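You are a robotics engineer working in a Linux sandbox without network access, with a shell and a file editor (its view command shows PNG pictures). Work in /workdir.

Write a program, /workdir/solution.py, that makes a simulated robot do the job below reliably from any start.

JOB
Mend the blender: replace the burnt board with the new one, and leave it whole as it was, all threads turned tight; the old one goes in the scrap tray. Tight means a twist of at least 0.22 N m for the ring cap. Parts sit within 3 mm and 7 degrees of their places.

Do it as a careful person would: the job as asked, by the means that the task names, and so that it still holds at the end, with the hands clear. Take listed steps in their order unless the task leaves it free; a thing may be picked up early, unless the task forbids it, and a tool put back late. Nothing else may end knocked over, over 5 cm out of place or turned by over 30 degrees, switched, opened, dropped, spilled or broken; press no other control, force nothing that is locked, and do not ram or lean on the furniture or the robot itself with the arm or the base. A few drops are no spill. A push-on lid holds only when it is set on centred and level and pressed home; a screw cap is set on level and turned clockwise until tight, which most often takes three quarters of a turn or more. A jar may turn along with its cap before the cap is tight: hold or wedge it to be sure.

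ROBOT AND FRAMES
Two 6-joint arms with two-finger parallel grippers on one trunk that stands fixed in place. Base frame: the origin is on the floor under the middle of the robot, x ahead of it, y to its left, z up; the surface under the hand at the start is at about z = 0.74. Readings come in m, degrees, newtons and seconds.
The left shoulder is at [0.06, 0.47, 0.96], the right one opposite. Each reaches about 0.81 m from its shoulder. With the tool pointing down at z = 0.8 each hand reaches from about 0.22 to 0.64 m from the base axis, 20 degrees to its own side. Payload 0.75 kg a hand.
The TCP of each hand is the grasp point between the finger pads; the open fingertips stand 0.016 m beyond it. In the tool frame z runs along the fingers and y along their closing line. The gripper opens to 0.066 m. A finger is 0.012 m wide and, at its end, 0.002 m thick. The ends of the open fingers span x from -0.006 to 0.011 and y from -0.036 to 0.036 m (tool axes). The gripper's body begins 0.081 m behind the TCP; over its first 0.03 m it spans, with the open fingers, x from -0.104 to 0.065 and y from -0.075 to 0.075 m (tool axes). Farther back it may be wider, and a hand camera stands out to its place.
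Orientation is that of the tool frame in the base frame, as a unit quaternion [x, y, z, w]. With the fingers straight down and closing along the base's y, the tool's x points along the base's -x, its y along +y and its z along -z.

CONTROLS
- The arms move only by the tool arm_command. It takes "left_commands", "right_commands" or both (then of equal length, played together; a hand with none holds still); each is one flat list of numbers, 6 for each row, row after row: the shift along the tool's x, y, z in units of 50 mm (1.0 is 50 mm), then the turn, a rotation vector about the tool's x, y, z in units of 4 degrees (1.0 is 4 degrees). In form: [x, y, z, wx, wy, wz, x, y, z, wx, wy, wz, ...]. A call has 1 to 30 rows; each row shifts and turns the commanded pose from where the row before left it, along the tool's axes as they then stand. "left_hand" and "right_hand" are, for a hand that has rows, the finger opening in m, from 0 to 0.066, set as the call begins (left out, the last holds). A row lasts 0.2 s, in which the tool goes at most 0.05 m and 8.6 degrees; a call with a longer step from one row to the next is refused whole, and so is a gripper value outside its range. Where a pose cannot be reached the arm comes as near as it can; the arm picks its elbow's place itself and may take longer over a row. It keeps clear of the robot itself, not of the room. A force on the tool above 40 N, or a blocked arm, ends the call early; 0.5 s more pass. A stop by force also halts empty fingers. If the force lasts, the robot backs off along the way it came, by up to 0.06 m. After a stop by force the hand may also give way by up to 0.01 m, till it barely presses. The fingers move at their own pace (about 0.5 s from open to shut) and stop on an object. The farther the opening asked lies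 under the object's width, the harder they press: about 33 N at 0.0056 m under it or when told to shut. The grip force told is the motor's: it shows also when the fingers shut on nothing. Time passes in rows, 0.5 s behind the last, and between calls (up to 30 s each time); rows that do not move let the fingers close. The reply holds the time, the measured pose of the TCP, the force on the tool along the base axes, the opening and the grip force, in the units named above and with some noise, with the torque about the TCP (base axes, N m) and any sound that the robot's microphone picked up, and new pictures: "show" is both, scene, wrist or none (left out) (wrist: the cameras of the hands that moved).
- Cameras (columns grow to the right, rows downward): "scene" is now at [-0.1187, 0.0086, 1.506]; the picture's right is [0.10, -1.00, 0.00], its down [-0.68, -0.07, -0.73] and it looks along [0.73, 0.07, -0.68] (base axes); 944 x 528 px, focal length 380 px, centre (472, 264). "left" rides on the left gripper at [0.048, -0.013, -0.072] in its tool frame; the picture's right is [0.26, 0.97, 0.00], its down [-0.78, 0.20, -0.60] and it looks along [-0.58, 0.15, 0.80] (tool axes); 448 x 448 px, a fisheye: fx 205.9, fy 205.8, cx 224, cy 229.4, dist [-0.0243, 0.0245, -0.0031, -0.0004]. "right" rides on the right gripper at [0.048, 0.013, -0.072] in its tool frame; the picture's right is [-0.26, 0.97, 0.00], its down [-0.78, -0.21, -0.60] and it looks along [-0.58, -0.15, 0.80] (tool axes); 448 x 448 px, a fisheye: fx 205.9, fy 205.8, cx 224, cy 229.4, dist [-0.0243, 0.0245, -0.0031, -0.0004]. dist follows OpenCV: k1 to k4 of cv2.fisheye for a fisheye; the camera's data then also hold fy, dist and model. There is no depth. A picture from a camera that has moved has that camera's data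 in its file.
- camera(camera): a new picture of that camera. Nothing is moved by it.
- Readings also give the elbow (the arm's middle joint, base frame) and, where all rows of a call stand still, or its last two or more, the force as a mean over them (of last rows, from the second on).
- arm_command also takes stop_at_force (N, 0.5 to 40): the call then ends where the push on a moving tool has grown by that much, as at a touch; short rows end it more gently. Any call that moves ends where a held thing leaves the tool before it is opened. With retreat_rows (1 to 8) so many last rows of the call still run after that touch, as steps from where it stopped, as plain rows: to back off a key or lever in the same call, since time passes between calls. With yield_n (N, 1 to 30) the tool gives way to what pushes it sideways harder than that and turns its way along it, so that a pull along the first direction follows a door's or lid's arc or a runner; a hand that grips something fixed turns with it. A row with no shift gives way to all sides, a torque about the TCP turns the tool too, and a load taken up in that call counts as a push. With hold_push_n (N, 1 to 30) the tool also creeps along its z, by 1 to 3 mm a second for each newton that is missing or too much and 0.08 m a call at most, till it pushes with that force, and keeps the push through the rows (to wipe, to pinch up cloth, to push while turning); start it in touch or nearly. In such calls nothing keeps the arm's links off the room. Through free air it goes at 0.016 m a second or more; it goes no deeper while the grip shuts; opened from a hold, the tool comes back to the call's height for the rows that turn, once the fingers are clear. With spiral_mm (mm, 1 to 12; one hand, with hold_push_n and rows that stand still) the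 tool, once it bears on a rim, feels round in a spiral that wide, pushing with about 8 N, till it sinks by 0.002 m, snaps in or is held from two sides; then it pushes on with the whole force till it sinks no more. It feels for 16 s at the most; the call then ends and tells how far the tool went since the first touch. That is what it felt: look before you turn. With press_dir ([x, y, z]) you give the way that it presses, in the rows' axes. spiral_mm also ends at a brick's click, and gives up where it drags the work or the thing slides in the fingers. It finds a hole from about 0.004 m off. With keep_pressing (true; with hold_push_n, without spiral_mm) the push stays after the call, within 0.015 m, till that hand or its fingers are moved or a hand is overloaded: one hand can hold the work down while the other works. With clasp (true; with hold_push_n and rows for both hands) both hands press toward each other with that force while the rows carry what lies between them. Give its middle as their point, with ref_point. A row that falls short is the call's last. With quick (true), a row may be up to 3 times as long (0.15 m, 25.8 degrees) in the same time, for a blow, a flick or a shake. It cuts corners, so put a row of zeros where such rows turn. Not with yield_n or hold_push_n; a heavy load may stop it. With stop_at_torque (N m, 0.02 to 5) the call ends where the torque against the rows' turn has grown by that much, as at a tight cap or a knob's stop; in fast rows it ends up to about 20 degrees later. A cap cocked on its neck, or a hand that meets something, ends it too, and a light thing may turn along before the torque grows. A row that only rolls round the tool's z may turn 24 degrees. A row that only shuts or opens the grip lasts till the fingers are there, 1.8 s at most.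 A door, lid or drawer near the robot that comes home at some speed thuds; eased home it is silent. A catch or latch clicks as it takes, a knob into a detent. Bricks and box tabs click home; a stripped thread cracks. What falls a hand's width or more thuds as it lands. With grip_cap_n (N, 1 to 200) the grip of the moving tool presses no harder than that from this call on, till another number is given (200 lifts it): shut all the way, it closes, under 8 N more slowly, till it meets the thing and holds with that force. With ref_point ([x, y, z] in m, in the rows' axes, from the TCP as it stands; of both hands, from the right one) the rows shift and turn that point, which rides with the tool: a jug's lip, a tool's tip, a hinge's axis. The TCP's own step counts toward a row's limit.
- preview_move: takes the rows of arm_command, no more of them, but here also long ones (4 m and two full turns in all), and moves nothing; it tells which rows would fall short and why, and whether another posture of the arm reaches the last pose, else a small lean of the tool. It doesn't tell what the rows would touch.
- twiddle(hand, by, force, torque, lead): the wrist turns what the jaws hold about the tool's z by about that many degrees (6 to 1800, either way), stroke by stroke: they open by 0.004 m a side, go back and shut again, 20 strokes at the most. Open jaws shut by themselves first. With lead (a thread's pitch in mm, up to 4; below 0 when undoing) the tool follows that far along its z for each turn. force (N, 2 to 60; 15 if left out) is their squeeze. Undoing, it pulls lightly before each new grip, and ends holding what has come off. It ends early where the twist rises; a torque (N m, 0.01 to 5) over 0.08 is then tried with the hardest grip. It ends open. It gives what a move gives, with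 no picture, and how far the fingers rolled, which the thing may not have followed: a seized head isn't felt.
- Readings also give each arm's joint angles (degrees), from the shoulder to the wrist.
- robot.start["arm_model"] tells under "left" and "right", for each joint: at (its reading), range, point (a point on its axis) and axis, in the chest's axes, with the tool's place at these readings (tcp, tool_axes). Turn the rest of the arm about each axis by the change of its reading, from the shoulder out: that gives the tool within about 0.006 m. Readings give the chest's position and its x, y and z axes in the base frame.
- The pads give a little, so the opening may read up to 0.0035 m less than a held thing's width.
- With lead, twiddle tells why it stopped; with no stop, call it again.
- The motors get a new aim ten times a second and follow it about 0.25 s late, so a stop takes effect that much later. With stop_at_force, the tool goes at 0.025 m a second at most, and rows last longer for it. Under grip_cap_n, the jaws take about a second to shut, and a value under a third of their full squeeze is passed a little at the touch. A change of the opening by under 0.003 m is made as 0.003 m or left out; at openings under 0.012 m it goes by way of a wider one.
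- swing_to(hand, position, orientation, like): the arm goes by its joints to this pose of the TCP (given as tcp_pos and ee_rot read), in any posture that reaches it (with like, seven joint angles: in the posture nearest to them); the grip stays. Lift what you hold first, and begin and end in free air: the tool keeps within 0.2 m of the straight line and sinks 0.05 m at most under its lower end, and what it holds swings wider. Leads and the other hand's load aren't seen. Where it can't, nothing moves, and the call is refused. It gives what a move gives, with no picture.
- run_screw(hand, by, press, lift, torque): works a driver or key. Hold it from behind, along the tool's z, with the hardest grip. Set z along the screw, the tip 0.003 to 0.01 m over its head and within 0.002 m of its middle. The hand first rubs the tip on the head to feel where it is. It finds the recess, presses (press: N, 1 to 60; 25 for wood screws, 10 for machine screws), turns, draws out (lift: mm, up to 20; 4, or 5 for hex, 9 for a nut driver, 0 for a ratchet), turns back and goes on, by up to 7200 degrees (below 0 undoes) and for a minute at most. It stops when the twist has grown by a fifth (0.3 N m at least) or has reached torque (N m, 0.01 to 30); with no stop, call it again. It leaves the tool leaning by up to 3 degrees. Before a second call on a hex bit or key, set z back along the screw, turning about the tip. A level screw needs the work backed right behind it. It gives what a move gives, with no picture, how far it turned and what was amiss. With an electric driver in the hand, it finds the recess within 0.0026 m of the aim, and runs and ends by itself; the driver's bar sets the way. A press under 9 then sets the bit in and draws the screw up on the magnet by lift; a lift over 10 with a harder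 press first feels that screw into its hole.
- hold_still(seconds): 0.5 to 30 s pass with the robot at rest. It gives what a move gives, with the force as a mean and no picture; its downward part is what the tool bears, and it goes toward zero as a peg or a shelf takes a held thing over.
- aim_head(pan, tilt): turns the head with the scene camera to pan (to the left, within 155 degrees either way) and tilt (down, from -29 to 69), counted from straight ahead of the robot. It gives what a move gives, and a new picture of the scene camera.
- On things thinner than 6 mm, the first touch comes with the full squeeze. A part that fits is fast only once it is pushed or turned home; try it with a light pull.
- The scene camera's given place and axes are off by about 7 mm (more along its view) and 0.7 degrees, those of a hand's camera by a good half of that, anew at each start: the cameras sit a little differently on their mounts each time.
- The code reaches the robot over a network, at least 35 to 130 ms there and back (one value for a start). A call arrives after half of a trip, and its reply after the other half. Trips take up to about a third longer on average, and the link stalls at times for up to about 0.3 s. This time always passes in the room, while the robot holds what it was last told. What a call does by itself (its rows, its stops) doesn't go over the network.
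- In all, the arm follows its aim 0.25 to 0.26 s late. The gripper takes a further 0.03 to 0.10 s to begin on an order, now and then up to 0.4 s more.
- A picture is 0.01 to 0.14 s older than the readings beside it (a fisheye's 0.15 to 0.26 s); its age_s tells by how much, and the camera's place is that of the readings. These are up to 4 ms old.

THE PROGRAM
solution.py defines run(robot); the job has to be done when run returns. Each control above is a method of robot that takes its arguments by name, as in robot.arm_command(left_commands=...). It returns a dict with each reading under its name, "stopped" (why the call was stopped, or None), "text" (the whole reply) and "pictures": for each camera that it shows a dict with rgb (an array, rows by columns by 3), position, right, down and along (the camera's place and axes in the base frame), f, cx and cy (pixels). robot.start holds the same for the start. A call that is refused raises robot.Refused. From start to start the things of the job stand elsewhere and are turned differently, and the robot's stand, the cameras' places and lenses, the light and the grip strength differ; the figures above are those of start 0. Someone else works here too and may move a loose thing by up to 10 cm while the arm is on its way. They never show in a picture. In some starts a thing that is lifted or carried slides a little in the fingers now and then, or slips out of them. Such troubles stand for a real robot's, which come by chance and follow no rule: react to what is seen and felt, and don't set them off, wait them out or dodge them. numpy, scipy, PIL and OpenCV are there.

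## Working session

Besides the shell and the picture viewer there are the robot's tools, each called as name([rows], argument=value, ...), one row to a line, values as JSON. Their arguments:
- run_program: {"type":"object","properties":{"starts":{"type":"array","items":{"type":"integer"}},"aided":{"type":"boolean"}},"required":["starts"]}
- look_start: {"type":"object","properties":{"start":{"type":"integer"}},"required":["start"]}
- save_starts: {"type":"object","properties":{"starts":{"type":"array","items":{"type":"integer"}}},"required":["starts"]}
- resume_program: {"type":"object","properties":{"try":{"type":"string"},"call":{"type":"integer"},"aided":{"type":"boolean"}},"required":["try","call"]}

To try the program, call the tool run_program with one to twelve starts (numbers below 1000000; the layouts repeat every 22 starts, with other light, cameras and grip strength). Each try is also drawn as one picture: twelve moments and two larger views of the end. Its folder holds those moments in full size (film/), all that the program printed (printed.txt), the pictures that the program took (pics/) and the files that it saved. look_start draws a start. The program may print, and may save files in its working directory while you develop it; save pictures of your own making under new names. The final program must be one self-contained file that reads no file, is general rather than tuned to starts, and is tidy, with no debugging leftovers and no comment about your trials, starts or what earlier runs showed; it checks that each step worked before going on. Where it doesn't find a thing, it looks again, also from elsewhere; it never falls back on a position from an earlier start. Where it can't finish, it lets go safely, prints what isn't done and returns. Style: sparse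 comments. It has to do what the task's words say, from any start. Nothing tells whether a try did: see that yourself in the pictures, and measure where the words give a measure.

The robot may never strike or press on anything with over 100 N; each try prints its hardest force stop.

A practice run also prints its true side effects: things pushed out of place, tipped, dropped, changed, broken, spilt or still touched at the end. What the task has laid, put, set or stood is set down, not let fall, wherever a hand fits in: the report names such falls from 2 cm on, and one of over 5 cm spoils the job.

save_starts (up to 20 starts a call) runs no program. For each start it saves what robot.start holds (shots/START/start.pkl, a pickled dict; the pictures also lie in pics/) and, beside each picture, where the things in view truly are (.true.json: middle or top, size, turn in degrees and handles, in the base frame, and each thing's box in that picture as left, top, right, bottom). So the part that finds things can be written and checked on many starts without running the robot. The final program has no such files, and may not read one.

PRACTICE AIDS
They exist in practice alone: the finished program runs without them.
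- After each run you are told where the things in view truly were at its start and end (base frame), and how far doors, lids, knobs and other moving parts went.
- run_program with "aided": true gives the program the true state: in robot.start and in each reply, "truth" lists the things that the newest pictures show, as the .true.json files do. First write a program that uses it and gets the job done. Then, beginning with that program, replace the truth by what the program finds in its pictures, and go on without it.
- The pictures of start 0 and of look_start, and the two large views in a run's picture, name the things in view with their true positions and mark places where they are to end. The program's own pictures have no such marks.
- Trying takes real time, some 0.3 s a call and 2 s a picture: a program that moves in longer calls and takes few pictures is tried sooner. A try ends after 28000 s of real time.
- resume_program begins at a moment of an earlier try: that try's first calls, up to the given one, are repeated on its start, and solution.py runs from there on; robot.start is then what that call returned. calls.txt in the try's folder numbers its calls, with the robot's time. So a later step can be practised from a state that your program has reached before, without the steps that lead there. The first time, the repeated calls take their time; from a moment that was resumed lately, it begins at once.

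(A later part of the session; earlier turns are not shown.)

```bash
cd /workdir && ls runs/090_start11/pics/*.png | sed 's/.*\///' | sort -n | tr '\n' ' ' | cut -c1-2500; echo; cat dev/m.py; cat dev/core.py
```

```text
000_left.png 000_right.png 000_scene.png 008_left.png 015_left.png 021_left.png 026_left.png 032_left.png 038_left.png 043_left.png 049_left.png 055_left.png 060_left.png 065_left.png 071_left.png 079_right.png 085_right.png 090_right.png 095_right.png 101_right.png 106_right.png 111_right.png 117_right.png 121_right.png 126_right.png 131_right.png 137_right.png 144_left.png 148_left.png 153_left.png 156_left.png 162_left.png 167_left.png 174_left.png 191_left.png 193_left.png 211_left.png 215_left.png 225_right.png 236_left.png 247_left.png 254_left.png 277_left.png 281_left.png 287_left.png 393_left.png 397_left.png 402_left.png 418_left.png 422_left.png 428_left.png 443_left.png 459_left.png 462_left.png 467_left.png 484_left.png 500_right.png 505_right.png 512_left.png 515_left.png 522_right.png 527_right.png 533_right.png 549_right.png 567_right.png 571_right.png 577_left.png 580_left.png 584_left.png 588_left.png 593_left.png 605_left.png 610_left.png 622_left.png 627_left.png 631_left.png 636_left.png 652_left.png 665_left.png 678_left.png 682_left.png 687_left.png 722_left.png 726_left.png 731_left.png 736_left.png 741_left.png 764_left.png 768_left.png 774_left.png 777_left.png 783_left.png 788_left.png 792_left.png 796_left.png 800_left.png 804_left.png 808_left.png 813_left.png 818_left.png 823_left.png 828_left.png 834_right.png 839_right.png 843_right.png 847_right.png 851_right.png 856_right.png 861_right.png 866_right.png 871_right.png 878_left.png 881_left.png 887_right.png 892_right.png 897_right.png 901_right.png 906_right.png 910_right.png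 924_left.png 928_left.png 934_left.png 937_left.png 943_left.png 947_left.png 951_left.png 955_left.png 959_left.png 964_left.png 968_left.png 972_left.png 977_left.png 982_left.png 986_left.png 991_left.png 995_left.png 1001_right.png 1005_right.png 1009_right.png 1013_right.png 1017_right.png 1021_right.png 1026_right.png 1031_right.png 1035_right.png 1040_right.png 1044_right.png 1050_right.png 1054_right.png 1059_right.png 1063_right.png 1068_right.png 1072_right.png 1087_left.png 1091_left.png 1096_left.png 1099_left.png 1105_left.png 1109_left.png 1113_left.png 1118_left.png 1123_left.png 1128_left.png 1133_left.png 1138_left.png 1143_left.png 1147_left.png 1151_left.png 1157_right.png 1161_right.png 1166_right.png 1171_right.png 1176_right.png 1180_right.png 1186_right.png 1191_right.png 1195_right.png 1199_right.png 1206_left.png 1210_left.png 1214_left.png 1218_left.png 1224_right.png 1228_rig

import sys,pickle,glob,cv2,numpy as np
fs=[f for p in sys.argv[2:] for f in sorted(glob.glob(p))]
ims=[]
for f in fs:
    d=pickle.load(open(f,'rb'));im=d['pic']['rgb'][...,::-1].copy()
    im=cv2.resize(im,(448,448));cv2.putText(im,f.split('/')[-1][:26],(3,14),0,.45,(0,255,255));ims.append(im)
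n=int(sys.argv[1])
while len(ims)%n: ims.append(ims[0]*0)
cv2.imwrite('/tmp/a.png',np.vstack([np.hstack(ims[i:i+n]) for i in range(0,len(ims),n)]))
import os,glob,pickle,sys,time,traceback,functools
for f in sorted(glob.glob('/workdir/src/*.py')): exec(compile(open(f).read(),f,'exec'))
np.set_printoptions(precision=4, suppress=True, linewidth=200)
VERB=[0];COUNT=[0];TAG=[''];LOG=[None];DEPTH=[0];JOB=[None]
def log(*a):
    if LOG[0]: print('  '*DEPTH[0]+' '.join(str(x) for x in a),file=LOG[0],flush=True)
def mm(v): return '('+' '.join('%.1f'%(x*1e3) for x in np.ravel(v))+')'
def ang(R): return '[yaw %.1f z %s]'%(bearing(R[:,0]) if abs(R[2,0])<.7 else bearing(R[:,2]),np.degrees(np.arcsin(R[2].clip(-1,1))).round(1))
TRUE={'knob':'top knob','shell':'handle shell','open body':'blender body','blender':'blender body'}
def truth(r,name):
    for t in r.get('truth') or []:
        if t['name']==TRUE.get(name,name) and 'centre' in t: return t
def tr(thing):
    t=truth(JOB[0].left.readings,thing.name)
    return '' if not t else 'TRUE %s yaw %s tilt %s z %s'%(t['centre'],t['yaw'],t['tilt'],t['foot_top_z'])
def say(thing): return thing.name+(' ?' if thing.p is None else ' '+mm(thing.p)+ang(thing.R))+' '+tr(thing)
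def dump(shot,readings,tag):
    a=shot.arm;j=JOB[0]
    d=dict(pic=shot.lens,cam=a.side if a else 'scene',tag=tag,truth=readings.get('truth'),read={k:v for k,v in readings.items() if k not in('pictures','text','truth')},cal=a and (a.offset.copy(),a.shift.copy(),a.eye),
           things=j and {t.name:(t.p,t.R,t.grasp if t.arm else None) for t in j.things})
    pickle.dump(d,open(f'p{COUNT[0]:03d}_{d["cam"]}_{tag}.pkl','wb'));shot.name=COUNT[0];COUNT[0]+=1
_look=Arm.look
def look(self):
    s=_look(self);f=sys._getframe(1)
    while f.f_code.co_name in('wrapper','look'): f=f.f_back
    t=f.f_locals.get('thing') or f.f_locals.get('part');dump(s,self.readings,f.f_code.co_name.strip('<>').replace('_','')+('-'+t.name.split()[0] if t else ''));log('pic',s.name);return s
Arm.look=look
def traced(cls,name,before=None,after=None):
    g=getattr(cls,name)
    def wrapper(self,*a,**k):
        if before: log(name,before(self,*a,**k))
        DEPTH[0]+=bool(before)
        try: r=g(self,*a,**k)
        finally: DEPTH[0]-=bool(before)
        if after: log(name,'->',after(self,r,*a,**k))
        return r
    wrapper.__name__=name;setattr(cls,name,wrapper)
def instrument():
    F=lambda s:'F %s Tz %.2f'%(s.read('wrist_force'),s.read('wrist_torque')[2])
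    traced(Arm,'line',after=lambda s,r,p,*a,**k:s.side[0]+' '+mm(p)+' err '+mm(r)+' '+F(s)+(' lag %s'%(np.degrees(s.joints()-s.command).round(2)) if VERB[0] else ''))
    traced(Arm,'lower',lambda s,p,*a,**k:mm(p),lambda s,r,*a,**k:mm(r))
    traced(Arm,'grip',after=lambda s,r,*a,**k:'%s %s %.4f %sN'%(s.side[0],a,r,s.read('grip_force')))
    traced(Arm,'travel',after=lambda s,r,p,*a,**k:s.side[0]+' '+mm(p)+' err '+mm(s.pose()[0]-p)+' q '+str(np.degrees(s.joints()).round()))
    traced(Job,'wind',after=lambda s,r,g,a,b,*x,**k:tr(s.ring)[25:40]+tr(s.shell)[25:40]+'%d %d off %s '%(a,b,mm(s.left.pose()[0]+s.left.pose()[1]@PAD-s.ring.p-g[0]))+F(s.left)+' T6 %.2f'%(s.left.read('wrist_torque')@s.left.pose()[1][:,2])+' lag6 %.1f w %.4f'%(np.degrees(s.left.joints()-s.left.command)[5],s.left.read('grip_width')))
    for n in 'inspect glance take close_on'.split():
        if hasattr(Job,n): traced(Job,n,lambda s,a,t,*x,**k:say(t),lambda s,r,a,t,*x,**k:'%s %s'%(r,say(t)))
    for n in 'find check_hold put seat pull_off let_go'.split():
        if hasattr(Job,n): traced(Job,n,lambda s,t,*x,**k:t.name+(' grasp '+mm(t.grasp[0]) if t.arm else ''),lambda s,r,t,*x,**k:'%s %s'%('' if isinstance(r,Shot) else r,say(t))+(' grasp '+mm(t.grasp[0]) if t.arm else ''))
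    for n in('refine','search','calibrate'):
        def w(*a,_g=globals()[n],_n=n,**k):
            r=_g(*a,**k)
            if _n=='refine': log('refine %.2f'%r[0],'moved',mm(r[1]-a[2]),np.degrees(rotvec(a[3].T@r[2])).round(1))
            elif _n=='search': log('search',[('%.2f'%x[0],mm(x[1]),round(bearing(x[2][:,0]))) for x in r])
            else: log('calibrate',np.degrees(a[0].offset).round(1),mm(a[0].shift),mm(a[0].eye[0]),len(r))
            return r
        globals()[n]=w
class Proxy:
    def __init__(s,robot,n=0): s.robot,s.n,s.start,s.Refused=robot,n,robot.start,robot.Refused
    def __getattr__(s,k):
        def f(**kw):
            try: r=getattr(s.robot,k)(**kw);s.n+=1
            except s.Refused as e: s.n+=1;log('!! refused',k,str(e)[:200]);raise
            for l in r['text'].splitlines():
                if l.split(':')[0] not in r or l.startswith('heard'): log('!!',l[:300])
            if r.get('stopped'): log('!! stopped',r['stopped'])
            return r
        return f
def checkpoint(job,robot,name):
    keep=job.close_ups;job.close_ups=[]
    for a in job.arms: a.robot=None
    r=job.left.readings;pics=r.pop('pictures',None)
    pickle.dump((robot.n,job),open(f'ck_{name}.pkl','wb'));log('== CHECKPOINT',name,'call',robot.n,'t',r['t'],'real %.0f'%(time.time()-T0),'cpu %.0f'%time.process_time())
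    job.close_ups=keep;r['pictures']=pics
    for a in job.arms: a.robot=robot
T0=time.time()
def develop(robot,resume=None,until=None,extra=None,begin=None,prepare=None):
    LOG[0]=open('log.txt','w');instrument();robot=Proxy(robot);first=None
    if robot.start['t']>1 and not resume:
        best=[]
        for f in glob.glob('/workdir/runs/*/log.txt'):
            for l in open(f):
                if 'CHECKPOINT' in l: w=l.split();best.append((abs(float(w[6])-robot.start['t']),f.split('/')[-2],w[2]))
        def gap(b):
            r=pickle.load(open('/workdir/runs/%s/ck_%s.pkl'%b[1:],'rb'))[1].left.readings
            return b[0]*.001+sum(norm(np.subtract(r[k],robot.start[k])) for k in('left_tcp_pos','right_tcp_pos'))
        resume=min(sorted(best)[:6],key=gap)[1:];print('resuming',resume)
    if resume:
        robot.n,job=pickle.load(open('/workdir/runs/%s/ck_%s.pkl'%resume,'rb'));first=resume[1];job.left.readings.update(robot.start)
        for a in job.arms: a.robot=robot
        fresh=Job(type('R',(),dict(start=pickle.load(open('/workdir/shots/0/start.pkl','rb')))))
        for a,b in zip(job.things,fresh.things):
            a.__class__=b.__class__;a.outline,a.rough,a.solid=b.outline,b.rough,b.solid
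            for k in("looks","outlines","diameter","depth"):
                if hasattr(b,k): setattr(a,k,getattr(b,k))
            for k,v in b.__dict__.items(): a.__dict__.setdefault(k,v)
        for k,v in fresh.__dict__.items(): job.__dict__.setdefault(k,v)
    else: job=Job(robot)
    JOB[0]=job;steps=job.steps();names=[s.__name__ for s in steps];first=begin or first
    if prepare: prepare(job,robot)
    try:
        for step in steps[names.index(first) if first else 0:]:
            checkpoint(job,robot,step.__name__)
            if step.__name__==until: break
            if not job.persist(step): raise Trouble('given up')
        if extra: extra(job,robot)
        print('DONE',job.left.readings['t'],robot.n,COUNT[0])
    except Exception as e:
        log(traceback.format_exc());print('FAILED in',step.__name__,repr(e)[:200]);job.left.look()
def loadshots(pats,arms=None,cal=False):
    """shots from saved pictures; arms are shared per side"""
    arms={} if arms is None else arms;out=[]
    for pat in [pats] if isinstance(pats,str) else pats:
        for f in sorted(glob.glob(pat)):
            d=pickle.load(open(f,'rb'));h=d['cam'];a=None
            if h!='scene':
                r=dict(d['read'],pictures={h:d['pic']})
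                if h not in arms: arms[h]=Arm(None,r,h)
                a=arms[h];a.readings=r
                if cal: a.offset,a.shift,a.eye=d['cal']
            s=Shot(d['pic'],a);s.truth=d['truth'];s.name=f;s.things=d.get('things');out.append(s)
    return out
def rect(shot,p,R,w,h,step=.0001):
    G=np.stack(np.meshgrid(np.arange(-w/2,w/2,step),np.arange(h/2,-h/2,-step),[0]),-1)[:,:,0]
    im=cv2.remap(shot.lens['rgb'][...,::-1].copy(),np.float32(shot.project(G@R.T+p)),None,cv2.INTER_CUBIC)
    for k in np.arange(-int(w/.01),int(w/.01)+1)*.005:
        X=int((k+w/2)/step);cv2.line(im,(X,0),(X,8),(0,255,255));cv2.putText(im,'%d'%round(k*1e3),(X-8,20),0,.35,(0,255,255))
    for k in np.arange(-int(h/.01),int(h/.01)+1)*.005:
        Y=int((h/2-k)/step);cv2.line(im,(0,Y),(8,Y),(0,255,255));cv2.putText(im,'%d'%round(k*1e3),(10,Y+4),0,.35,(0,255,255))
    return im
def over(shot,outline,p,R,size=120,px=400,text=''):
    uv=shot.project(placed(outline,p,R)[:,:3]);c=np.median(uv,0);size=max(size,int(np.ptp(uv,axis=0).max()*1.25));size=min(size,440);sc=px/size
    M=np.array([[sc,0,px/2-sc*c[0]],[0,sc,px/2-sc*c[1]]]);im=cv2.warpAffine(shot.lens['rgb'][...,::-1].copy(),M,(px,px),flags=cv2.INTER_CUBIC)
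    for u,ok in zip(uv@M[:,:2].T+M[:,2],shot.shows(uv)): cv2.circle(im,tuple(np.int32(np.clip(u,-999,999)*16)),20,(255,0,255) if ok else (255,255,0),-1,cv2.LINE_AA,4)
    cv2.putText(im,text,(3,14),0,.45,(0,255,255));return im

def slips(chance=.3,only=None,seed=0,span=(3,32)):
    """development only: lets held things go in mid-carry, to exercise the recovery"""
    def prepare(job,robot):
        rng=np.random.default_rng(int(np.asarray(robot.start['pictures']['left']['rgb'],np.int64).sum())+seed if robot.start.get('pictures') and 'left' in robot.start['pictures'] else seed)
        S=dict(left=None,step=None,fired=set());_lift,_persist,_let,inner=Job.lift,Job.persist,Job.let_go,robot.robot
        def persist(s,step): S['step']=step.__name__;return _persist(s,step)
        def lift(s,thing,*a,**k):
            key=S['step']
            if key not in S['fired'] and S['left'] is None:
                S['fired'].add(key)
                if rng.random()<(chance if only is None else only.get(key,0)): S['left']=int(rng.integers(*span));S['arm']=thing.arm.side
            return _lift(s,thing,*a,**k)
        def let_go(s,*a,**k): S['left']=None;return _let(s,*a,**k)
        Job.lift,Job.persist,Job.let_go=lift,persist,let_go
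        class Dropper:
            Refused=inner.Refused
            def __getattr__(s,k): return getattr(inner,k)
            def arm_command(s,**kw):
                key=S.get('arm','')+'_commands'
                if S['left'] is None or key not in kw: return inner.arm_command(**kw)
                rows=np.reshape(kw[key],(-1,6));moving=np.cumsum(abs(rows).max(1)>1e-6)
                if moving[-1]<S['left']: S['left']-=moving[-1];return inner.arm_command(**kw)
                n=int(np.argmax(moving>=S['left']))+1;S['left']=None;side=S['arm']
                r=inner.arm_command(**{key:rows[:n].ravel().tolist()})
                inner.arm_command(**{key:[0.]*18,side+'_hand':min(r[side+'_grip_width']+.008,OPEN)})
                r=inner.arm_command(**{key:[0.]*18,side+'_hand':0.});robot.n+=2
                p=np.array(r[side+'_tcp_pos']);print('  [drop]',S['step'],mm(p),'rel',mm(p-job.nest.p),'w %.3f'%r[side+'_grip_width']);log('!! DROP',mm(p))
                arm=getattr(job,side);arm.readings.update(r);arm.resync();r=dict(arm.readings)
                return dict(r,stopped='dropped')
        robot.robot=Dropper()
    return prepare
```

```bash
cd /workdir && python - <<'E'
import cv2,numpy as np
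n=[722,726,731,736,741,764,768,774,777,783,878,881]
ims=[]
for k in n:
    im=cv2.imread(f'runs/090_start11/pics/{k}_left.png');cv2.putText(im,str(k),(3,14),0,.5,(0,255,255));ims.append(im)
cv2.imwrite('/tmp/a.png',np.vstack([np.hstack(ims[i:i+4]) for i in range(0,12,4)]))
E
```

```text
(no output)
```

View /tmp/a.png

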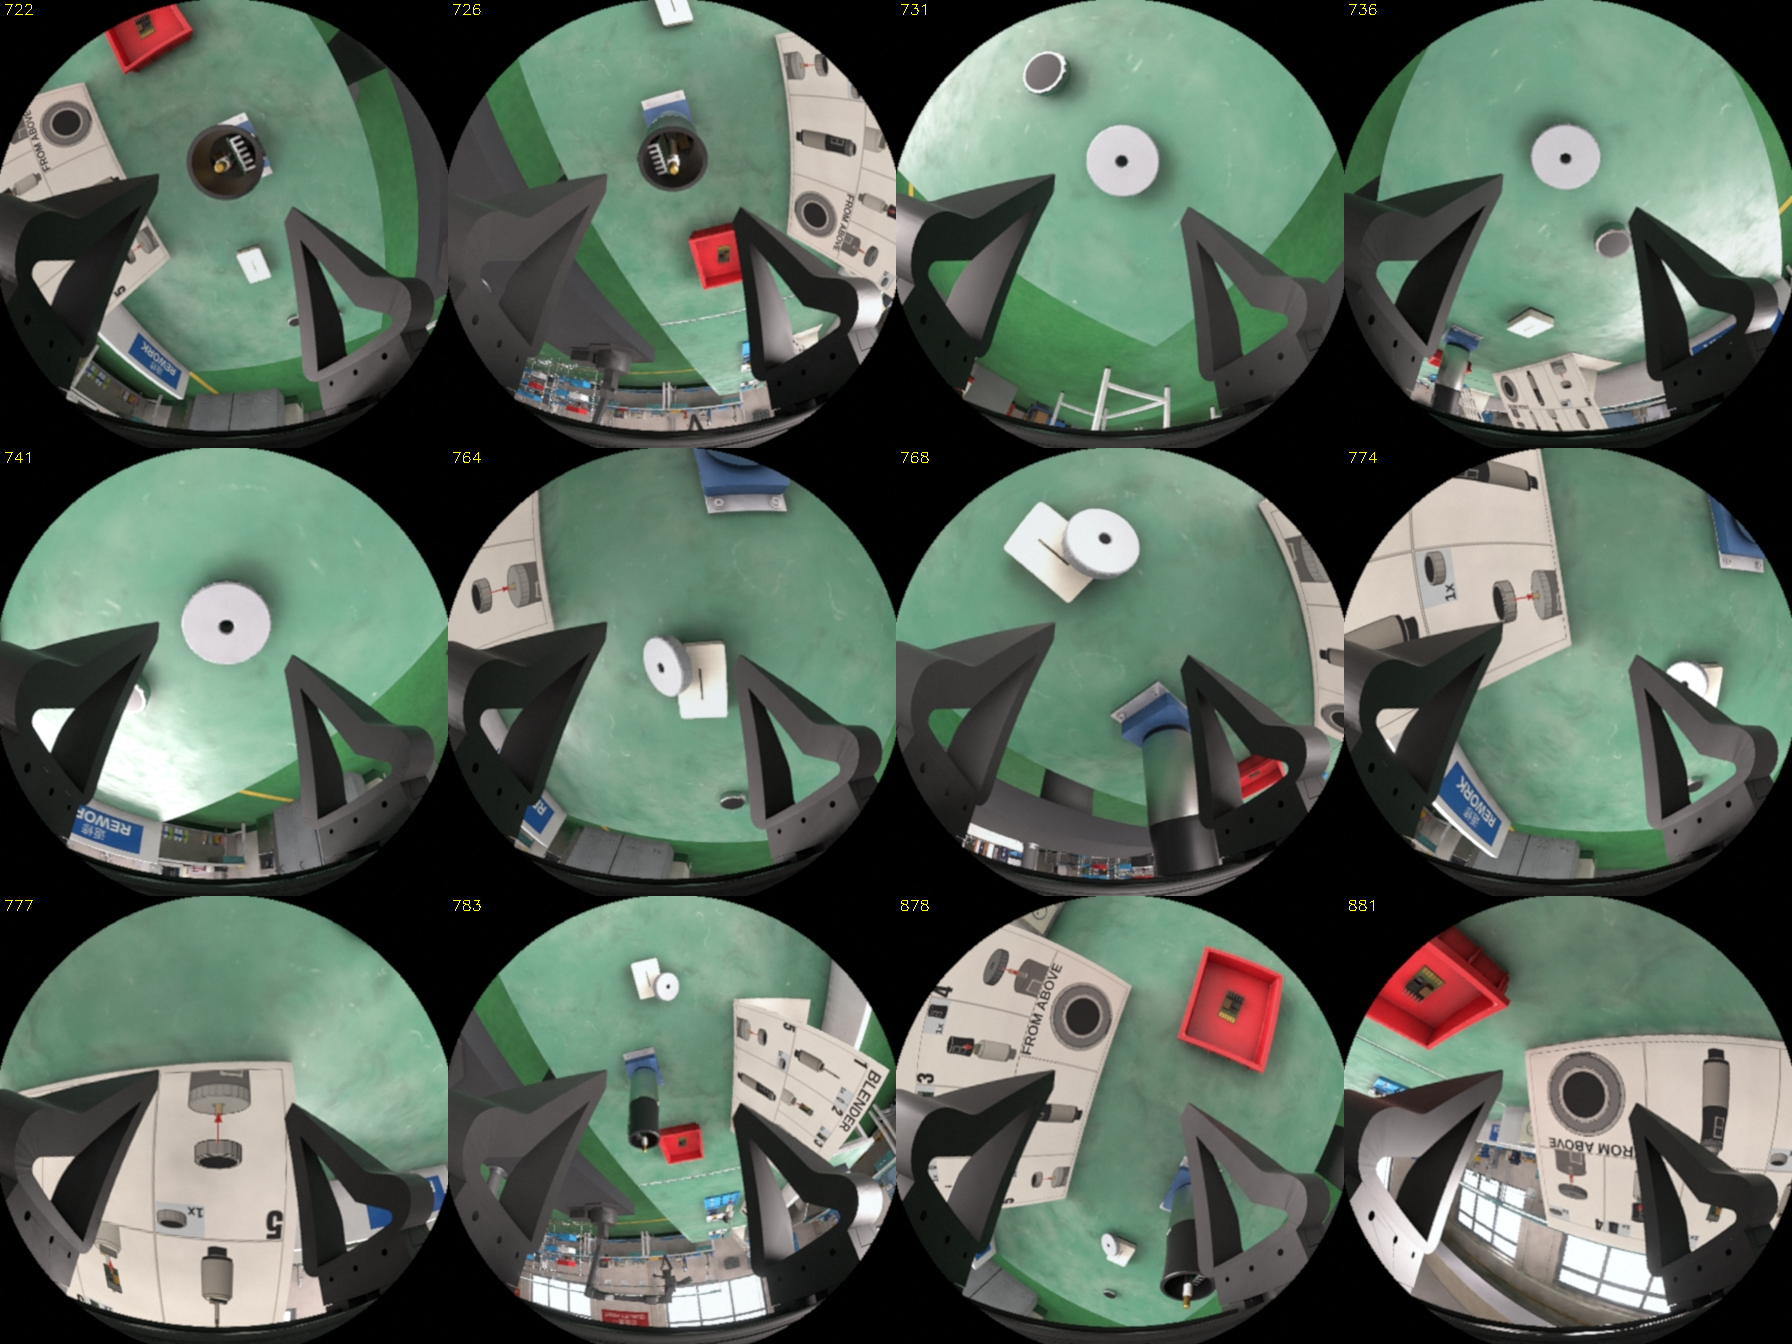

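```bash
cd /workdir && cat src/10_geom.py src/30_sight.py
```

```text
"""Mends the blender: opens it, swaps the burnt board for the new one and closes it again.

Poses are pairs (position, axes) in the base frame, in metres; angles are degrees unless they are joint angles.
"""
from contextlib import suppress
from functools import partial
from itertools import combinations, dropwhile, product, takewhile

import cv2
import numpy as np
from scipy.optimize import least_squares, lsq_linear
from scipy.spatial import ConvexHull, KDTree
from scipy.spatial.transform import Rotation

EX, EY, EZ = np.eye(3)
FLAT = np.array([1.0, 1.0, 0.0])
DOWN = np.diag([-1.0, 1.0, -1.0])
TABLE = 0.74


class Trouble(Exception):
    """A step could not be done."""


def turn(vector):
    return Rotation.from_rotvec(vector).as_matrix()


def about(axis, degrees):
    return turn(np.asarray(axis) * np.radians(degrees))


def rotvec(R):
    return Rotation.from_matrix(R).as_rotvec()


def norm(v):
    return np.linalg.norm(v, axis=-1)


def unit(v):
    return v / (norm(v)[..., None] + 1e-12)


def bearing(v):
    return np.degrees(np.arctan2(v[1], v[0]))


def heading(degrees):
    return about(EZ, degrees)[:, 0]


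def wrap(degrees, period=360):
    return (degrees + period / 2) % period - period / 2


def level(R):
    return about(EZ, bearing(R[:, 0]))


def attitude(axis):
    """How far an axis is tipped from straight up, to the nearest right angle."""
    return 90 * round(np.arccos(axis[2].clip(-1, 1)) / (np.pi / 2))


def at_height(p, z):
    return np.array([p[0], p[1], z])


def leaning(azimuth, lean, roll=0):
    """Tool axes with the fingers leaning from straight down toward the azimuth."""
    return about(EZ, azimuth) @ about(EY, -lean) @ DOWN @ about(EZ, roll)


def between(start, end, step, angle):
    """Poses on the straight way from one pose to another."""
    spin = rotvec(end[1] @ start[1].T)
    n = int(np.ceil(max(norm(end[0] - start[0]) / step, np.degrees(norm(spin)) / angle, 1)))
    return [(start[0] + (end[0] - start[0]) * t, turn(spin * t) @ start[1]) for t in np.arange(1, n + 1) / n]


def spaced(a, b, step):
    return np.linspace(a, b, int(np.abs(b - a).max() / step) + 2)


def lattice(*axes):
    return np.array(list(product(*axes)), float)


def balls(points, radius):
    return np.c_[points, np.full(len(points), radius)]


def outside(planes, points):
    """How far the points lie outside a convex solid, at the least."""
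    return (points @ planes[:, :3].T + planes[:, 3]).max(1)


class Shot:
    """A picture; one from a hand camera follows that arm's calibration."""

    def __init__(self, picture, arm=None):
        self.lens, self.arm = picture, arm
        self.image = picture["rgb"].astype(np.float32)
        self.mask = np.ones(self.image.shape[:2], np.uint8)
        if arm:
            self.q, self.width = arm.joints(), arm.read("grip_width")
            self.cover_hand()

    def cover_hand(self):
        v, u = np.indices(self.mask.shape)
        self.mask = np.uint8((np.hypot(u - self.lens["cx"], v - self.lens["cy"]) < 220) & (v < 400))
        for corners in fingers(self.width):
            corners = np.maximum(corners, [-1, -1, -0.06])
            points = np.vstack([np.linspace(a, b, 6) for a, b in combinations(corners, 2)])
            uv = self.pixels((points - self.arm.eye[0]) @ self.arm.eye[1])
            cv2.fillConvexPoly(self.mask, cv2.convexHull(np.int32(uv.round())), 0)
        self.mask = cv2.erode(self.mask, np.ones((5, 5)))

    def camera(self):
        if not self.arm:
            return np.array(self.lens["position"]), np.array([self.lens[k] for k in ("right", "down", "along")]).T
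        p, R = self.arm.pose(self.q)
        return p + R @ self.arm.eye[0], R @ self.arm.eye[1]

    def bend(self, angle):
        return angle * np.polyval(np.r_[self.lens["dist"][::-1], 1], angle**2) if self.arm else np.tan(angle)

    def pixels(self, local):
        off = np.hypot(local[..., 0], local[..., 1]) + 1e-12
        scale = self.lens["f"] * self.bend(np.minimum(np.arctan2(off, local[..., 2]), 1.5)) / off
        return local[..., :2] * scale[..., None] + [self.lens["cx"], self.lens["cy"]]

    def rays(self, uv):
        flat, angles = (uv - [self.lens["cx"], self.lens["cy"]]) / self.lens["f"], np.linspace(0, 1.4, 500)
        angle = np.interp(norm(flat), self.bend(angles), angles)
        return np.c_[unit(flat) * np.sin(angle)[:, None], np.cos(angle)]

    def project(self, points):
        c, C = self.camera()
        return self.pixels((points - c) @ C)

    def sample(self, uv, image=None):
        return cv2.remap(self.image if image is None else image, np.float32(uv), None, cv2.INTER_LINEAR)

    def shows(self, uv):
        return self.sample(uv.reshape(len(uv), -1, 2), self.mask).reshape(uv.shape[:-1]) > 0


# Colour weights. An outline's rows hold a point, its tangent and the colour that rises toward the tangent's left.
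LIGHT, PALE = np.array([0.33, 0.34, 0.33]), np.array([0.5, -1, 0.5])
BLUE, RED, GOLD = np.array([-0.5, -0.5, 1]), np.array([1, -0.5, -0.5]), np.array([1, -0.4, -0.6])
GREEN, YELLOW = np.array([-0.3, 0.8, -0.6]), np.array([0.3, 0.7, -0.6])
MIRRORED = np.array([1, 1, -1, -1, -1, 1, 1, 1, 1])


def edge(a, b, colour, count):
    a, b = np.array(a, float), np.array(b, float)
    points = a + (b - a) * ((np.arange(count) + 0.5) / count)[:, None]
    return np.hstack([points, np.tile(np.r_[unit(b - a), colour], (count, 1))])


def oblong(x, y, z, colour, spacing, centre=(0, 0), corner=0.002):
    u, v, sides = x / 2, y / 2, []
    for sign, ends in product((1, -1), (([u, corner - v], [u, v - corner]), ([u - corner, v], [corner - u, v]))):
        a, b = [np.r_[np.multiply(end, sign) + centre, z] for end in ends]
        sides.append(edge(a, b, colour, max(1, round(norm(b - a) / spacing))))
    return np.vstack(sides)


def circle(radius, z, colour, count):
    a = np.linspace(0, 2 * np.pi, count, endpoint=False)
    cos, sin, one = np.cos(a), np.sin(a), np.ones(count)
    return np.c_[radius * cos, radius * sin, z * one, -sin, cos, 0 * one, np.outer(one, colour)]


def silhouette(corners, colour, eye):
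    """The edges that bound a convex solid as seen from a point."""
    rays = Rotation.align_vectors([-EZ], [corners.mean(0) - eye])[0].apply(corners - eye)
    corners = corners[ConvexHull(rays[:, :2] / -rays[:, 2:]).vertices]
    return np.vstack([edge(a, b, colour, int(norm(b - a) / 0.003)) for a, b in zip(corners, np.roll(corners, -1, 0))])


def placed(outline, p, R):
    return np.hstack([outline[:, :3] @ R.T + p, outline[:, 3:6] @ R.T, outline[:, 6:]])


def trace(project, outline):
    """Where an outline lies in a picture, and the normals there."""
    uv = project(outline[:, :3])
    tangent = unit(project(outline[:, :3] + 1e-4 * outline[:, 3:6]) - uv)
    return uv, tangent[:, ::-1] * [1, -1]


def nearest_edges(shot, uv, normal, colour, reach):
    """The picture's edges of the right colour sense near the given points, and their strengths."""
    steps = np.arange(-reach - 1.5, reach + 1.6, 0.5)
    line = uv[:, None] + steps[:, None] * normal[:, None]
    profile = sum(shot.sample(line + k * normal[:, None, ::-1] * [1, -1]) for k in (-1, 0, 1)) / 3
    profile = np.einsum("ijk,ik->ij", profile, colour)
    slope, steps = profile[:, 3:] - profile[:, :-3], steps[:-3] + 0.75
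    before, middle, after = slope[:, :-2], slope[:, 1:-1], slope[:, 2:]
    worth = ((middle > before) & (middle >= after)) * middle.clip(0)**0.5 * np.exp(-(steps[1:-1] / reach)**2)
    best = np.arange(len(uv)), worth.argmax(1)
    a, b, c = before[best], middle[best], after[best]
    offset = steps[1:-1][best[1]] + 0.25 * (a - c) / np.minimum(a - 2 * b + c, -1e-6)
    return uv + offset.clip(-reach - 1, reach + 1)[:, None] * normal, b * (worth.max(1) > 0)


def search(outline, shots, centre, span, yaws=(0,), step=0.002, count=1):
    """The best places for an upright outline within the span around a point: (score, position, axes)."""
    n, pad = np.int32(np.broadcast_to(span, 2) / step), int(norm(outline[:, :2]).max() / step) + 2
    grid = np.stack(np.meshgrid(*[np.arange(-k - pad, k + pad + 1) * step for k in n], [0], indexing="ij"), -1)[:, :, 0]
    kinds, kind = np.unique(outline[:, [2, 6, 7, 8]].round(4), axis=0, return_inverse=True)
    fields = []
    for height, *colour in kinds:
        total, views = 0, 0.5
        for shot in shots:
            uv = shot.project(grid + centre + EZ * height)
            flat = cv2.GaussianBlur(shot.sample(uv, cv2.blur(shot.image @ np.float32(colour), (2, 2))), (0, 0), 1)
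            slope, shown = np.dstack(np.gradient(flat)), shot.shows(uv)[..., None]
            total, views = total + shown * slope / (norm(slope)[..., None] + 3), views + shown
        fields.append(np.float32(total / views))
    scores = np.zeros((len(yaws), *(2 * n + 1)), np.float32)
    for score, yaw in zip(scores, yaws):
        for row, k in zip(placed(outline, 0, about(EZ, yaw)), kind.ravel()):
            i, j = np.int32((row[:2] / step).round()) + pad
            part = fields[k][i:i + score.shape[0], j:j + score.shape[1]]
            score += part[..., 1] * np.float32(row[3]) - part[..., 0] * np.float32(row[4])
    best, found = scores.max(0) / len(outline), []
    for _ in range(count):
        i, j = np.unravel_index(best.argmax(), best.shape)
        found.append((best[i, j], grid[i + pad, j + pad] + centre, about(EZ, yaws[scores[:, i, j].argmax()])))
        best[max(i - pad, 0):i + pad, max(j - pad, 0):j + pad] = -1
    return found


def refine(outline, shots, p, R, spread, reaches=(8, 5, 3, 2, 2)):
    """Fits an outline's pose, loose by the spread (m and degrees, its own axes); also tells how much of it was seen."""
    spread, x = np.r_[spread[:3], np.radians(spread[3:]), 0.3] + 1e-6, np.zeros(7)
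    eyes = [(shot.camera()[0] - p) @ R for shot in shots]
    faces = [outline(eye) if callable(outline) else outline if eye[2] > 0 else outline * MIRRORED for eye in eyes]

    def pose(x):
        return p + R @ x[:3], R @ turn(x[3:6])

    def misfit(x):
        at, axes = pose(x)
        gaps = [((shot.project(points @ axes.T + at) - uv) * normal).sum(1) for shot, points, uv, normal in seen]
        return np.concatenate(gaps) + x[6]

    for reach in reaches:
        seen, shown = [], 0
        for shot, face in zip(shots, faces):
            uv, normal = trace(shot.project, placed(face, *pose(x)))
            found, strength = nearest_edges(shot, uv, normal, face[:, 6:], reach)
            good = shot.shows(uv) & (strength > 4)
            seen.append((shot, face[good, :3], found[good], normal[good]))
            shown += shot.shows(uv).sum()
        for _ in range(3):
            gaps = misfit(x)
            J = np.array([misfit(x + d) - gaps for d in np.diag(spread * 1e-3)]) * 1e3
            weight = 1 / (1 + (gaps / (0.3 * reach))**2)
            x = x - spread * np.linalg.solve((J * weight) @ J.T + np.eye(7), (J * weight) @ gaps + x / spread)
    return (abs(misfit(x)) < 1).sum() / max(shown, 0.6 * len(faces[0])), *pose(x)


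def best_fit(outline, shots, guesses, spread, **options):
    return max((refine(outline, shots, p, R, spread, **options) for p, R in guesses), key=lambda fit: fit[0])
```

```bash
cd /workdir && cat src/20_arm.py; cat dev/stub.py; cat dev/lf.sh; cat dev/ed.py
```

```text
# Arm kinematics: joint places in the upright zero posture, from the shoulder.
SHOULDER = {"left": np.array([0.06, 0.47, 0.96]), "right": np.array([0.06, -0.47, 0.96])}
HANDED = {"left": -1.0, "right": 1.0}
ELBOW, FOREARM, HAND = np.array([0.0596, 0, 0.3]), 0.3, 0.1997
LINKS = np.array([[0, 0, 0], ELBOW, [0, 0, 0], [0, 0, FOREARM], [0, 0, 0], [0, 0, HAND]])
LIMITS = np.radians([[-172, -101, 14, -172, -102, -172], [172, 69, 175, 172, 123, 172]])
EASY = np.radians([0, 0, 90, 0, 60, 0])

# Hand geometry in tool axes; a finger has its pad at y = 0.
FINGER = np.vstack([lattice((-0.002, 0.009), (0, 0.002), [0.0165]), lattice((-0.016, 0.018), (0, 0.02), [-0.025]),
                    lattice((-0.028, 0.023), (0, 0.044), (-0.045, -0.081))])
SOLIDS = [
    np.vstack([lattice((-0.032, 0.032), (-0.075, 0.075), (-0.081, -0.125)), lattice([0.045], [0], (-0.081, -0.125))]),
    lattice((-0.108, -0.03), (-0.028, 0.028), (-0.081, -0.15)),
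    lattice((0.03, 0.066), (-0.03, 0.03), (-0.062, -0.1)),
    lattice((-0.04, 0.04), (-0.04, 0.04), (-0.125, -0.23)),
]
FINGER_PLANES, *SOLID_PLANES = [ConvexHull(corners).equations for corners in [FINGER] + SOLIDS]
PAD, OPEN = np.array([0.0036, 0, 0.0115]), 0.066


def fingers(width):
    return [(FINGER + EY * width / 2) * [1, side, 1] for side in (1, -1)]


def headroom(p, R):
    """How much lower the gripper's body may come over the table."""
    return p[2] + (np.vstack(SOLIDS) @ R[2]).min() - TABLE - 0.008


def chain(side, q):
    """Tool position, tool axes, joint places and joint axes at the joint angles q."""
    p, R, places, axes = SHOULDER[side], np.eye(3), [], []
    for i, (angle, link) in enumerate(zip(q, LINKS)):
        c, s = np.cos(angle), np.sin(angle)
        places.append(p)
        if i in (0, 3, 5):
            s *= HANDED[side]
            axes.append(R[:, 2] * HANDED[side])
            R = R @ [[c, -s, 0], [s, c, 0], [0, 0, 1]]
        else:
            axes.append(R[:, 1])
            R = R @ [[c, 0, s], [0, 1, 0], [-s, 0, c]]
        p = p + R @ link
    return p, R, np.array(places), np.array(axes)


def lag(side, q):
    """Reading minus command while a joint moves in its positive and in its negative sense; it grows with the levers."""
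    p, _, places, _ = chain(side, q)
    upper, fore, tool = np.diff(np.vstack([places[[0, 2, 4]], p]), axis=0) @ unit((places[4] - places[0]) * FLAT)
    positive = [-0.11, 1.35 * upper + 0.4 * tool, -0.04, -0.05, 0.9 * tool - 0.16, -0.1]
    negative = [0.14, 0.55 + 5.35 * upper + 3.5 * fore + tool, 0.65 + 0.4 * tool, 0.05, 0.3 + 0.65 * tool, 0.1]
    return np.radians([positive, negative])


def inverse(side, p, R):
    """The two sets of joint angles for a tool pose; none if it is out of reach."""
    wrist = p - HAND * R[:, 2] - SHOULDER[side]
    upper, skew = norm(ELBOW), np.arctan2(ELBOW[0], ELBOW[2])
    cosine = (wrist @ wrist - upper**2 - FOREARM**2) / (2 * upper * FOREARM)
    if abs(cosine) > 1:
        return np.zeros((0, 6))
    bend, pan = np.arccos(cosine), np.arctan2(wrist[1], wrist[0])
    rise = np.arctan2(norm(wrist[:2]), wrist[2]) - skew
    rise -= np.arctan2(FOREARM * np.sin(bend), upper + FOREARM * np.cos(bend))
    M = (turn(EZ * pan) @ turn(EY * (rise + bend + skew))).T @ R
    a, b, c = np.arctan2(M[1, 2], M[0, 2]), np.arccos(np.clip(M[2, 2], -1, 1)), np.arctan2(M[2, 1], -M[2, 0])
    s = HANDED[side]
    return np.array([[s * pan, rise, bend + skew, s * a, b, s * c],
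                     [s * pan, rise, bend + skew, s * a + np.pi, -b, s * c + np.pi]])


class Arm:
    """One arm, moved in calibrated coordinates with its joint friction made up for."""

    def __init__(self, robot, readings, side):
        self.robot, self.readings, self.side = robot, readings, side
        self.offset, self.shift = np.zeros(6), np.zeros(3)
        self.command, self.clearing, self.heard = self.joints(), None, ""
        p, R = self.pose()
        lens = readings["pictures"][side]
        self.eye = (lens["position"] - p) @ R, R.T @ np.array([lens["right"], lens["down"], lens["along"]]).T

    def read(self, name):
        return self.readings[f"{self.side}_{name}"]

    def joints(self):
        q = np.radians(np.delete(self.read("joint angles"), 2))
        p, _, places, axes = chain(self.side, q)
        J = np.cross(axes, p - places)
        return q + J @ np.linalg.solve(J.T @ J + 0.03 * np.eye(3), self.read("tcp_pos") - p)

    def pose(self, q=None):
        p, R, _, _ = chain(self.side, (self.joints() if q is None else q) + self.offset)
        return p + self.shift, R

    def outward(self, p):
        return bearing(p - self.shift - SHOULDER[self.side])

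    def solve(self, p, R, near=EASY):
        options = wrap(inverse(self.side, p - self.shift, R) - self.offset, 2 * np.pi)
        options = options[((options > LIMITS[0]) & (options < LIMITS[1])).all(1)]
        return options[abs(options - near).sum(1).argmin()] if len(options) else None

    def reaches(self, *poses):
        """Whether the poses are in reach with room to spare at every joint, the wrist well bent and always one way."""
        q = [self.solve(*pose) for pose in poses]
        if any(angles is None for angles in q):
            return False
        spare, wrist = np.minimum(q - LIMITS[0], LIMITS[1] - q), np.array(q)[:, 4]
        return (spare > np.radians([5, 3, 12, 8, 5, 8])).all() and (wrist * np.sign(wrist[0]) > 0.22).all()

    def ease(self, *poses):
        """The least bend of the elbow in these poses, counted up to an ample one."""
        return min(50, *[np.degrees(self.solve(*pose)[2]) for pose in poses])

    def clearance(self, q, obstacles, width, load=None):
        """Least distance of hand, load and forearm from the obstacles (points with radii), or the headroom if less."""
        p, R, places, _ = chain(self.side, q + self.offset)
        local = (obstacles[:, :3] - p - self.shift) @ R
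        gaps = [outside(FINGER_PLANES, np.c_[local[:, 0], abs(local[:, 1]) - width / 2, local[:, 2]])]
        gaps += [outside(planes, local) for planes in SOLID_PLANES + ([] if load is None else [load.equations])]
        along, seen = unit(places[4] - places[2]), obstacles[:, :3] - self.shift - places[2]
        gaps.append(norm(seen - np.clip(seen @ along, 0, FOREARM)[:, None] * along) - 0.04)
        return np.min(gaps - obstacles[:, 3], initial=headroom(p + self.shift, R))

    def bulk(self):
        """Points with radii that cover the hand and forearm."""
        p, R, places, _ = chain(self.side, self.joints() + self.offset)
        corners = [(a + b) / 2 for solid in SOLIDS + fingers(self.read("grip_width")) for a, b in product(solid, solid)]
        shell, forearm = np.unique(np.round(corners, 2), axis=0) @ R.T + p, np.linspace(*places[[4, 2]], 7)
        return np.vstack([balls(shell + self.shift, 0.008), balls(forearm + self.shift, 0.045)])

    def rows(self, a, b):
        """The rows from one joint command to another, each with the command at its end."""
        (p, R), (p1, R1) = chain(self.side, a)[:2], chain(self.side, b)[:2]
        row = np.r_[R.T @ (p1 - p) / 0.05, np.degrees(rotvec(R.T @ R1)) / 4]
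        if norm(row[:3]) < 0.8 and norm(row[3:]) < 2.1 and abs(b - a).max() < 0.15:
            return [(row, b)]
        return self.rows(a, (a + b) / 2) + self.rows((a + b) / 2, b)

    def send(self, commands, still=2, **options):
        """Plays joint commands as rows of tool motion."""
        stops = [self.command, *commands]
        stops += stops[-1:] * still
        rows = [row for a, b in zip(stops, stops[1:]) for row in self.rows(a, b)]
        for i in range(0, len(rows), 30):
            part, ends = zip(*rows[i:i + 30])
            reply = self.robot.arm_command(**{f"{self.side}_commands": np.ravel(part).tolist()}, **options)
            self.readings.update(reply)
            self.heard += "".join(line for line in reply["text"].splitlines() if line.startswith("heard"))
            self.command = self.joints() if reply["stopped"] else ends[-1]
            if reply["stopped"]:
                raise Trouble(f"{self.side} arm: {reply['stopped']}")

    def plan(self, poses):
        path = [self.joints()]
        for p, R in poses:
            q = self.solve(p, R, path[-1])
            if q is None or abs(q - path[-1]).max() > 1.5:
                raise Trouble(f"the {self.side} arm cannot reach {p.round(3)}")
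            path.append(q)
        return path[1:]

    def track(self, path):
        """Follows joint angles, leading each joint by its friction."""
        at, command, commands, sense = self.joints(), self.command, [], np.zeros(6)
        for q in path:
            moving, lags = np.sign(q - at) * (abs(q - at) > 6e-4), lag(self.side, q)
            lead = np.where(moving > 0, *lags)
            if (moving * (moving - sense)).any():
                commands.append(np.where(moving != 0, at - 0.85 * lead - 0.15 * lags.mean(0), command))
            at, sense = np.where(moving != 0, q, at), np.where(moving != 0, moving, sense)
            command = np.where(moving != 0, q - lead, command)
            commands.append(command)
        self.send(commands)

    def line(self, p, R, step=0.02):
        """Goes straight to a pose; returns by how much the tool stays off it."""
        self.track(self.plan(between(self.pose(), (p, R), step, 5)))
        return self.pose()[0] - p

    def error(self, p, R, point=PAD):
        at, axes = self.pose()
        return at + axes @ point - p - R @ point

    def bears(self):
        """Whether more pushes the tool up than the joints' friction could feign, which is more at short reach."""
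        return self.read("wrist_force")[2] > max(8, 3.8 / norm((self.pose()[0] - SHOULDER[self.side]) * FLAT))

    def twist(self):
        return -self.pose()[1][:, 2] @ self.read("wrist_torque")

    def eased(self, p, R, point):
        """Shoulder and elbow overshoot when they reverse; a pose close to the given one that spares them this."""
        q = self.joints()
        goal, (_, _, places, axes) = self.solve(p, R, q), chain(self.side, q + self.offset)
        J = np.hstack([np.cross(axes, p - self.shift + R @ point - places) / 0.0006, axes / 0.02]).T
        for spared in ([1, 2], [1]) if goal is not None and abs(goal - q).max() < 0.1 else ():
            sense = np.isin(range(6), spared) * (self.command - self.slack(q))
            step = lsq_linear(J, J @ (goal - q), (np.where(sense > 0, 0, -1), np.where(sense < 0, 0, 1)), "bvls")
            if step.cost < 0.5:
                return self.pose(q + step.x)
        return p, R

    def steer(self, p, R, point, gain=0.3):
        """Goes to a pose and returns the error at a point of the tool; the next move makes up for the miss."""
        aim = self.eased(p, R, point)
        self.line(*aim)
        error, q = self.error(p, R, point), self.joints()
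        if not self.bears():
            self.command = self.command + gain * (q - self.solve(*aim, q)) * (2 if norm(error) > 0.006 else 1)
        return error

    def settle(self, p, R, within=0.001, point=PAD):
        for _ in range(4):
            error = norm(self.steer(p, R, point) * [1, 1, 0.6])
            if error < within:
                break
        if error > 0.006:
            raise Trouble(f"the {self.side} hand does not get to {p.round(3)}")

    def lower(self, p, R, to=0.0, point=PAD, step=0.003, guided=0.0):
        """Steps down to a height above a pose, or until the tool bears on something; returns its height."""
        aim = height = self.error(p, R, point)[2]
        for _ in range(int((height - to) / step) + 4):
            aim = max(min(aim, height) - step, to)
            before, height = height, aim + self.steer(p + EZ * aim, R, point, 0.3 * (aim > guided))[2]
            if height < to + 0.001 or height - aim > 0.007 or (self.bears() and before - height < 0.6 * step):
                break
        return height

    def slack(self, q):
        """The command under which no joint creeps."""
        return q - lag(self.side, q).mean(0)

    def relax(self, **options):
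        self.send([self.slack(self.joints())], **options)

    def swing(self, q):
        """Goes to the joint angles by the robot's own planning, after which the command is known exactly."""
        p, R = chain(self.side, q)[:2]
        like = np.insert(np.degrees(q), 2, 0).tolist()
        self.readings.update(self.robot.swing_to(
            hand=self.side, position=p.tolist(), orientation=Rotation.from_matrix(R).as_quat().tolist(), like=like))
        self.command = q

    def resync(self):
        """The robot's commanded pose drifts as rows turn and shift it; this sets it anew where the arm is."""
        with suppress(self.robot.Refused):
            self.swing(self.slack(self.joints()))

    def ascent(self, q, back):
        """Postures that take the hand up, straight or also backward, and in the end over the shoulder."""
        while True:
            yield q
            p, R = self.pose(q)
            p = p - back * FLAT * R[:, 2]
            wrist = p - self.shift - HAND * R[:, 2] - SHOULDER[self.side]
            spare = np.sqrt(max(0.603**2 - (wrist[2] + 0.03)**2, 0)) - norm(wrist[:2])
            higher = self.solve(p + EZ * 0.03 + unit(wrist * FLAT) * min(spare, 0), R, q)
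            if higher is None or abs(higher - q).max() > 0.6 or p[2] > 1.05:
                break
            q = higher
        yield from np.linspace(q, np.r_[q[0], np.radians([-20, 95]), q[3:]], 9)[1:]

    def route(self, goal, obstacles, load):
        """Joint angles that lead to the goal clear of the obstacles, as low as may be."""
        start, width = self.joints(), self.read("grip_width")
        tips = np.vstack(fingers(width) + ([] if load is None else [load.points]))

        def room(q):
            p, R = self.pose(q)
            return min(self.clearance(q, obstacles, width, load), p[2] + (tips @ R[2]).min() - TABLE)

        def clear(q):
            return room(q) >= min(0.025, *[gap - 0.003 + 0.15 * norm(self.pose(q)[0] - p) for gap, p in ends])

        def crossing(a, b):
            """The wrist passes its stretched posture by the pitch joint alone."""
            near = min(a, b, key=lambda q: abs(q[4]))
            return [a] + [np.r_[near[:4], 0.2 * np.sign(q[4]), near[5]] for q in (a, b) if a[4] * b[4] < 0] + [b]

        ends = [(room(q), self.pose(q)[0]) for q in (start, goal)]
        for back in (0, 0.03):
            up, down = [list(takewhile(lambda q: room(q) > min(gap - 0.004, 0.008), self.ascent(q, back)))
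                        for q, (gap, _) in zip((start, goal), ends)]
            for i, j in sorted(product(range(len(up)), range(len(down))), key=lambda pair: sum(pair) + 0.1 * max(pair)):
                stops = crossing(up[i], down[j])
                steps = np.vstack([spaced(a, b, 0.04) for a, b in zip(stops, stops[1:])])
                if all(clear(q) for k in range(8) for q in steps[k::8]):
                    return up[1:i] + stops + down[:j][::-1]
        raise Trouble(f"the {self.side} arm finds no way to {ends[1][1].round(3)}")

    def travel(self, p, R, obstacles, load=None):
        goal = self.solve(p, R)
        if goal is None:
            raise Trouble(f"the {self.side} arm cannot reach {p.round(3)}")
        self.clearing = None
        self.send([self.slack(q) for q in self.route(goal, obstacles, load)])
        if abs(self.joints() - goal).max() > 0.2:
            self.swing(self.slack(goal))
        self.resync()
        self.clearing = p, R

    def rise(self, z):
        """Goes straight up to a height, or as far as the arm reaches."""
        p, R = self.pose()
        self.track(self.plan(takewhile(self.reaches, between((p, R), (at_height(p, max(z, p[2])), R), 0.007, 5))))

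    def withdraw(self):
        """Goes up, and then back to the last pose in free air."""
        if self.clearing:
            self.rise(self.clearing[0][2])
            self.line(*self.clearing, 0.01)

    def grip(self, width):
        self.send([], still=3, **{f"{self.side}_hand": float(width)})
        return self.read("grip_width")

    def loosen(self):
        self.relax()
        self.grip(min(self.read("grip_width") + 0.016, OPEN))

    def look(self):
        self.relax(show="wrist")
        return Shot(self.readings["pictures"][self.side], self)


import sys; sys.path.insert(0,'/workdir/dev')
from core import *
def run(robot): develop(robot)
#!/bin/bash
# filtered log
grep -v "refine\|travel\|search\|File\|\^\|self\.\|raise\|step()\|Traceback\|~~\|try: r=g\|^ *line ->\|^$\|grip -> . (0.066\|find ->\|^ *glance [a-z]\|^ *inspect [a-z]\|return " runs/$1/log.txt | sed 's/TRUE/T/; s/ None / /' | cut -c1-175
def sub(f,a,b,n=1):
    s=open(f).read(); assert s.count(a)>=1,(f,a); open(f,'w').write(s.replace(a,b) if n==0 else s.replace(a,b,n))
def swap(f,a,b,new):
    s=open(f).read();i=s.index(a);j=s.index(b,i+1) if b else len(s);open(f,'w').write(s[:i]+new+s[j:])
G='src/10_geom.py';A='src/20_arm.py';S='src/30_sight.py';T='src/35_things.py';C='src/40_calib.py';B='src/50_bench.py';J='src/60_job.py'
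```

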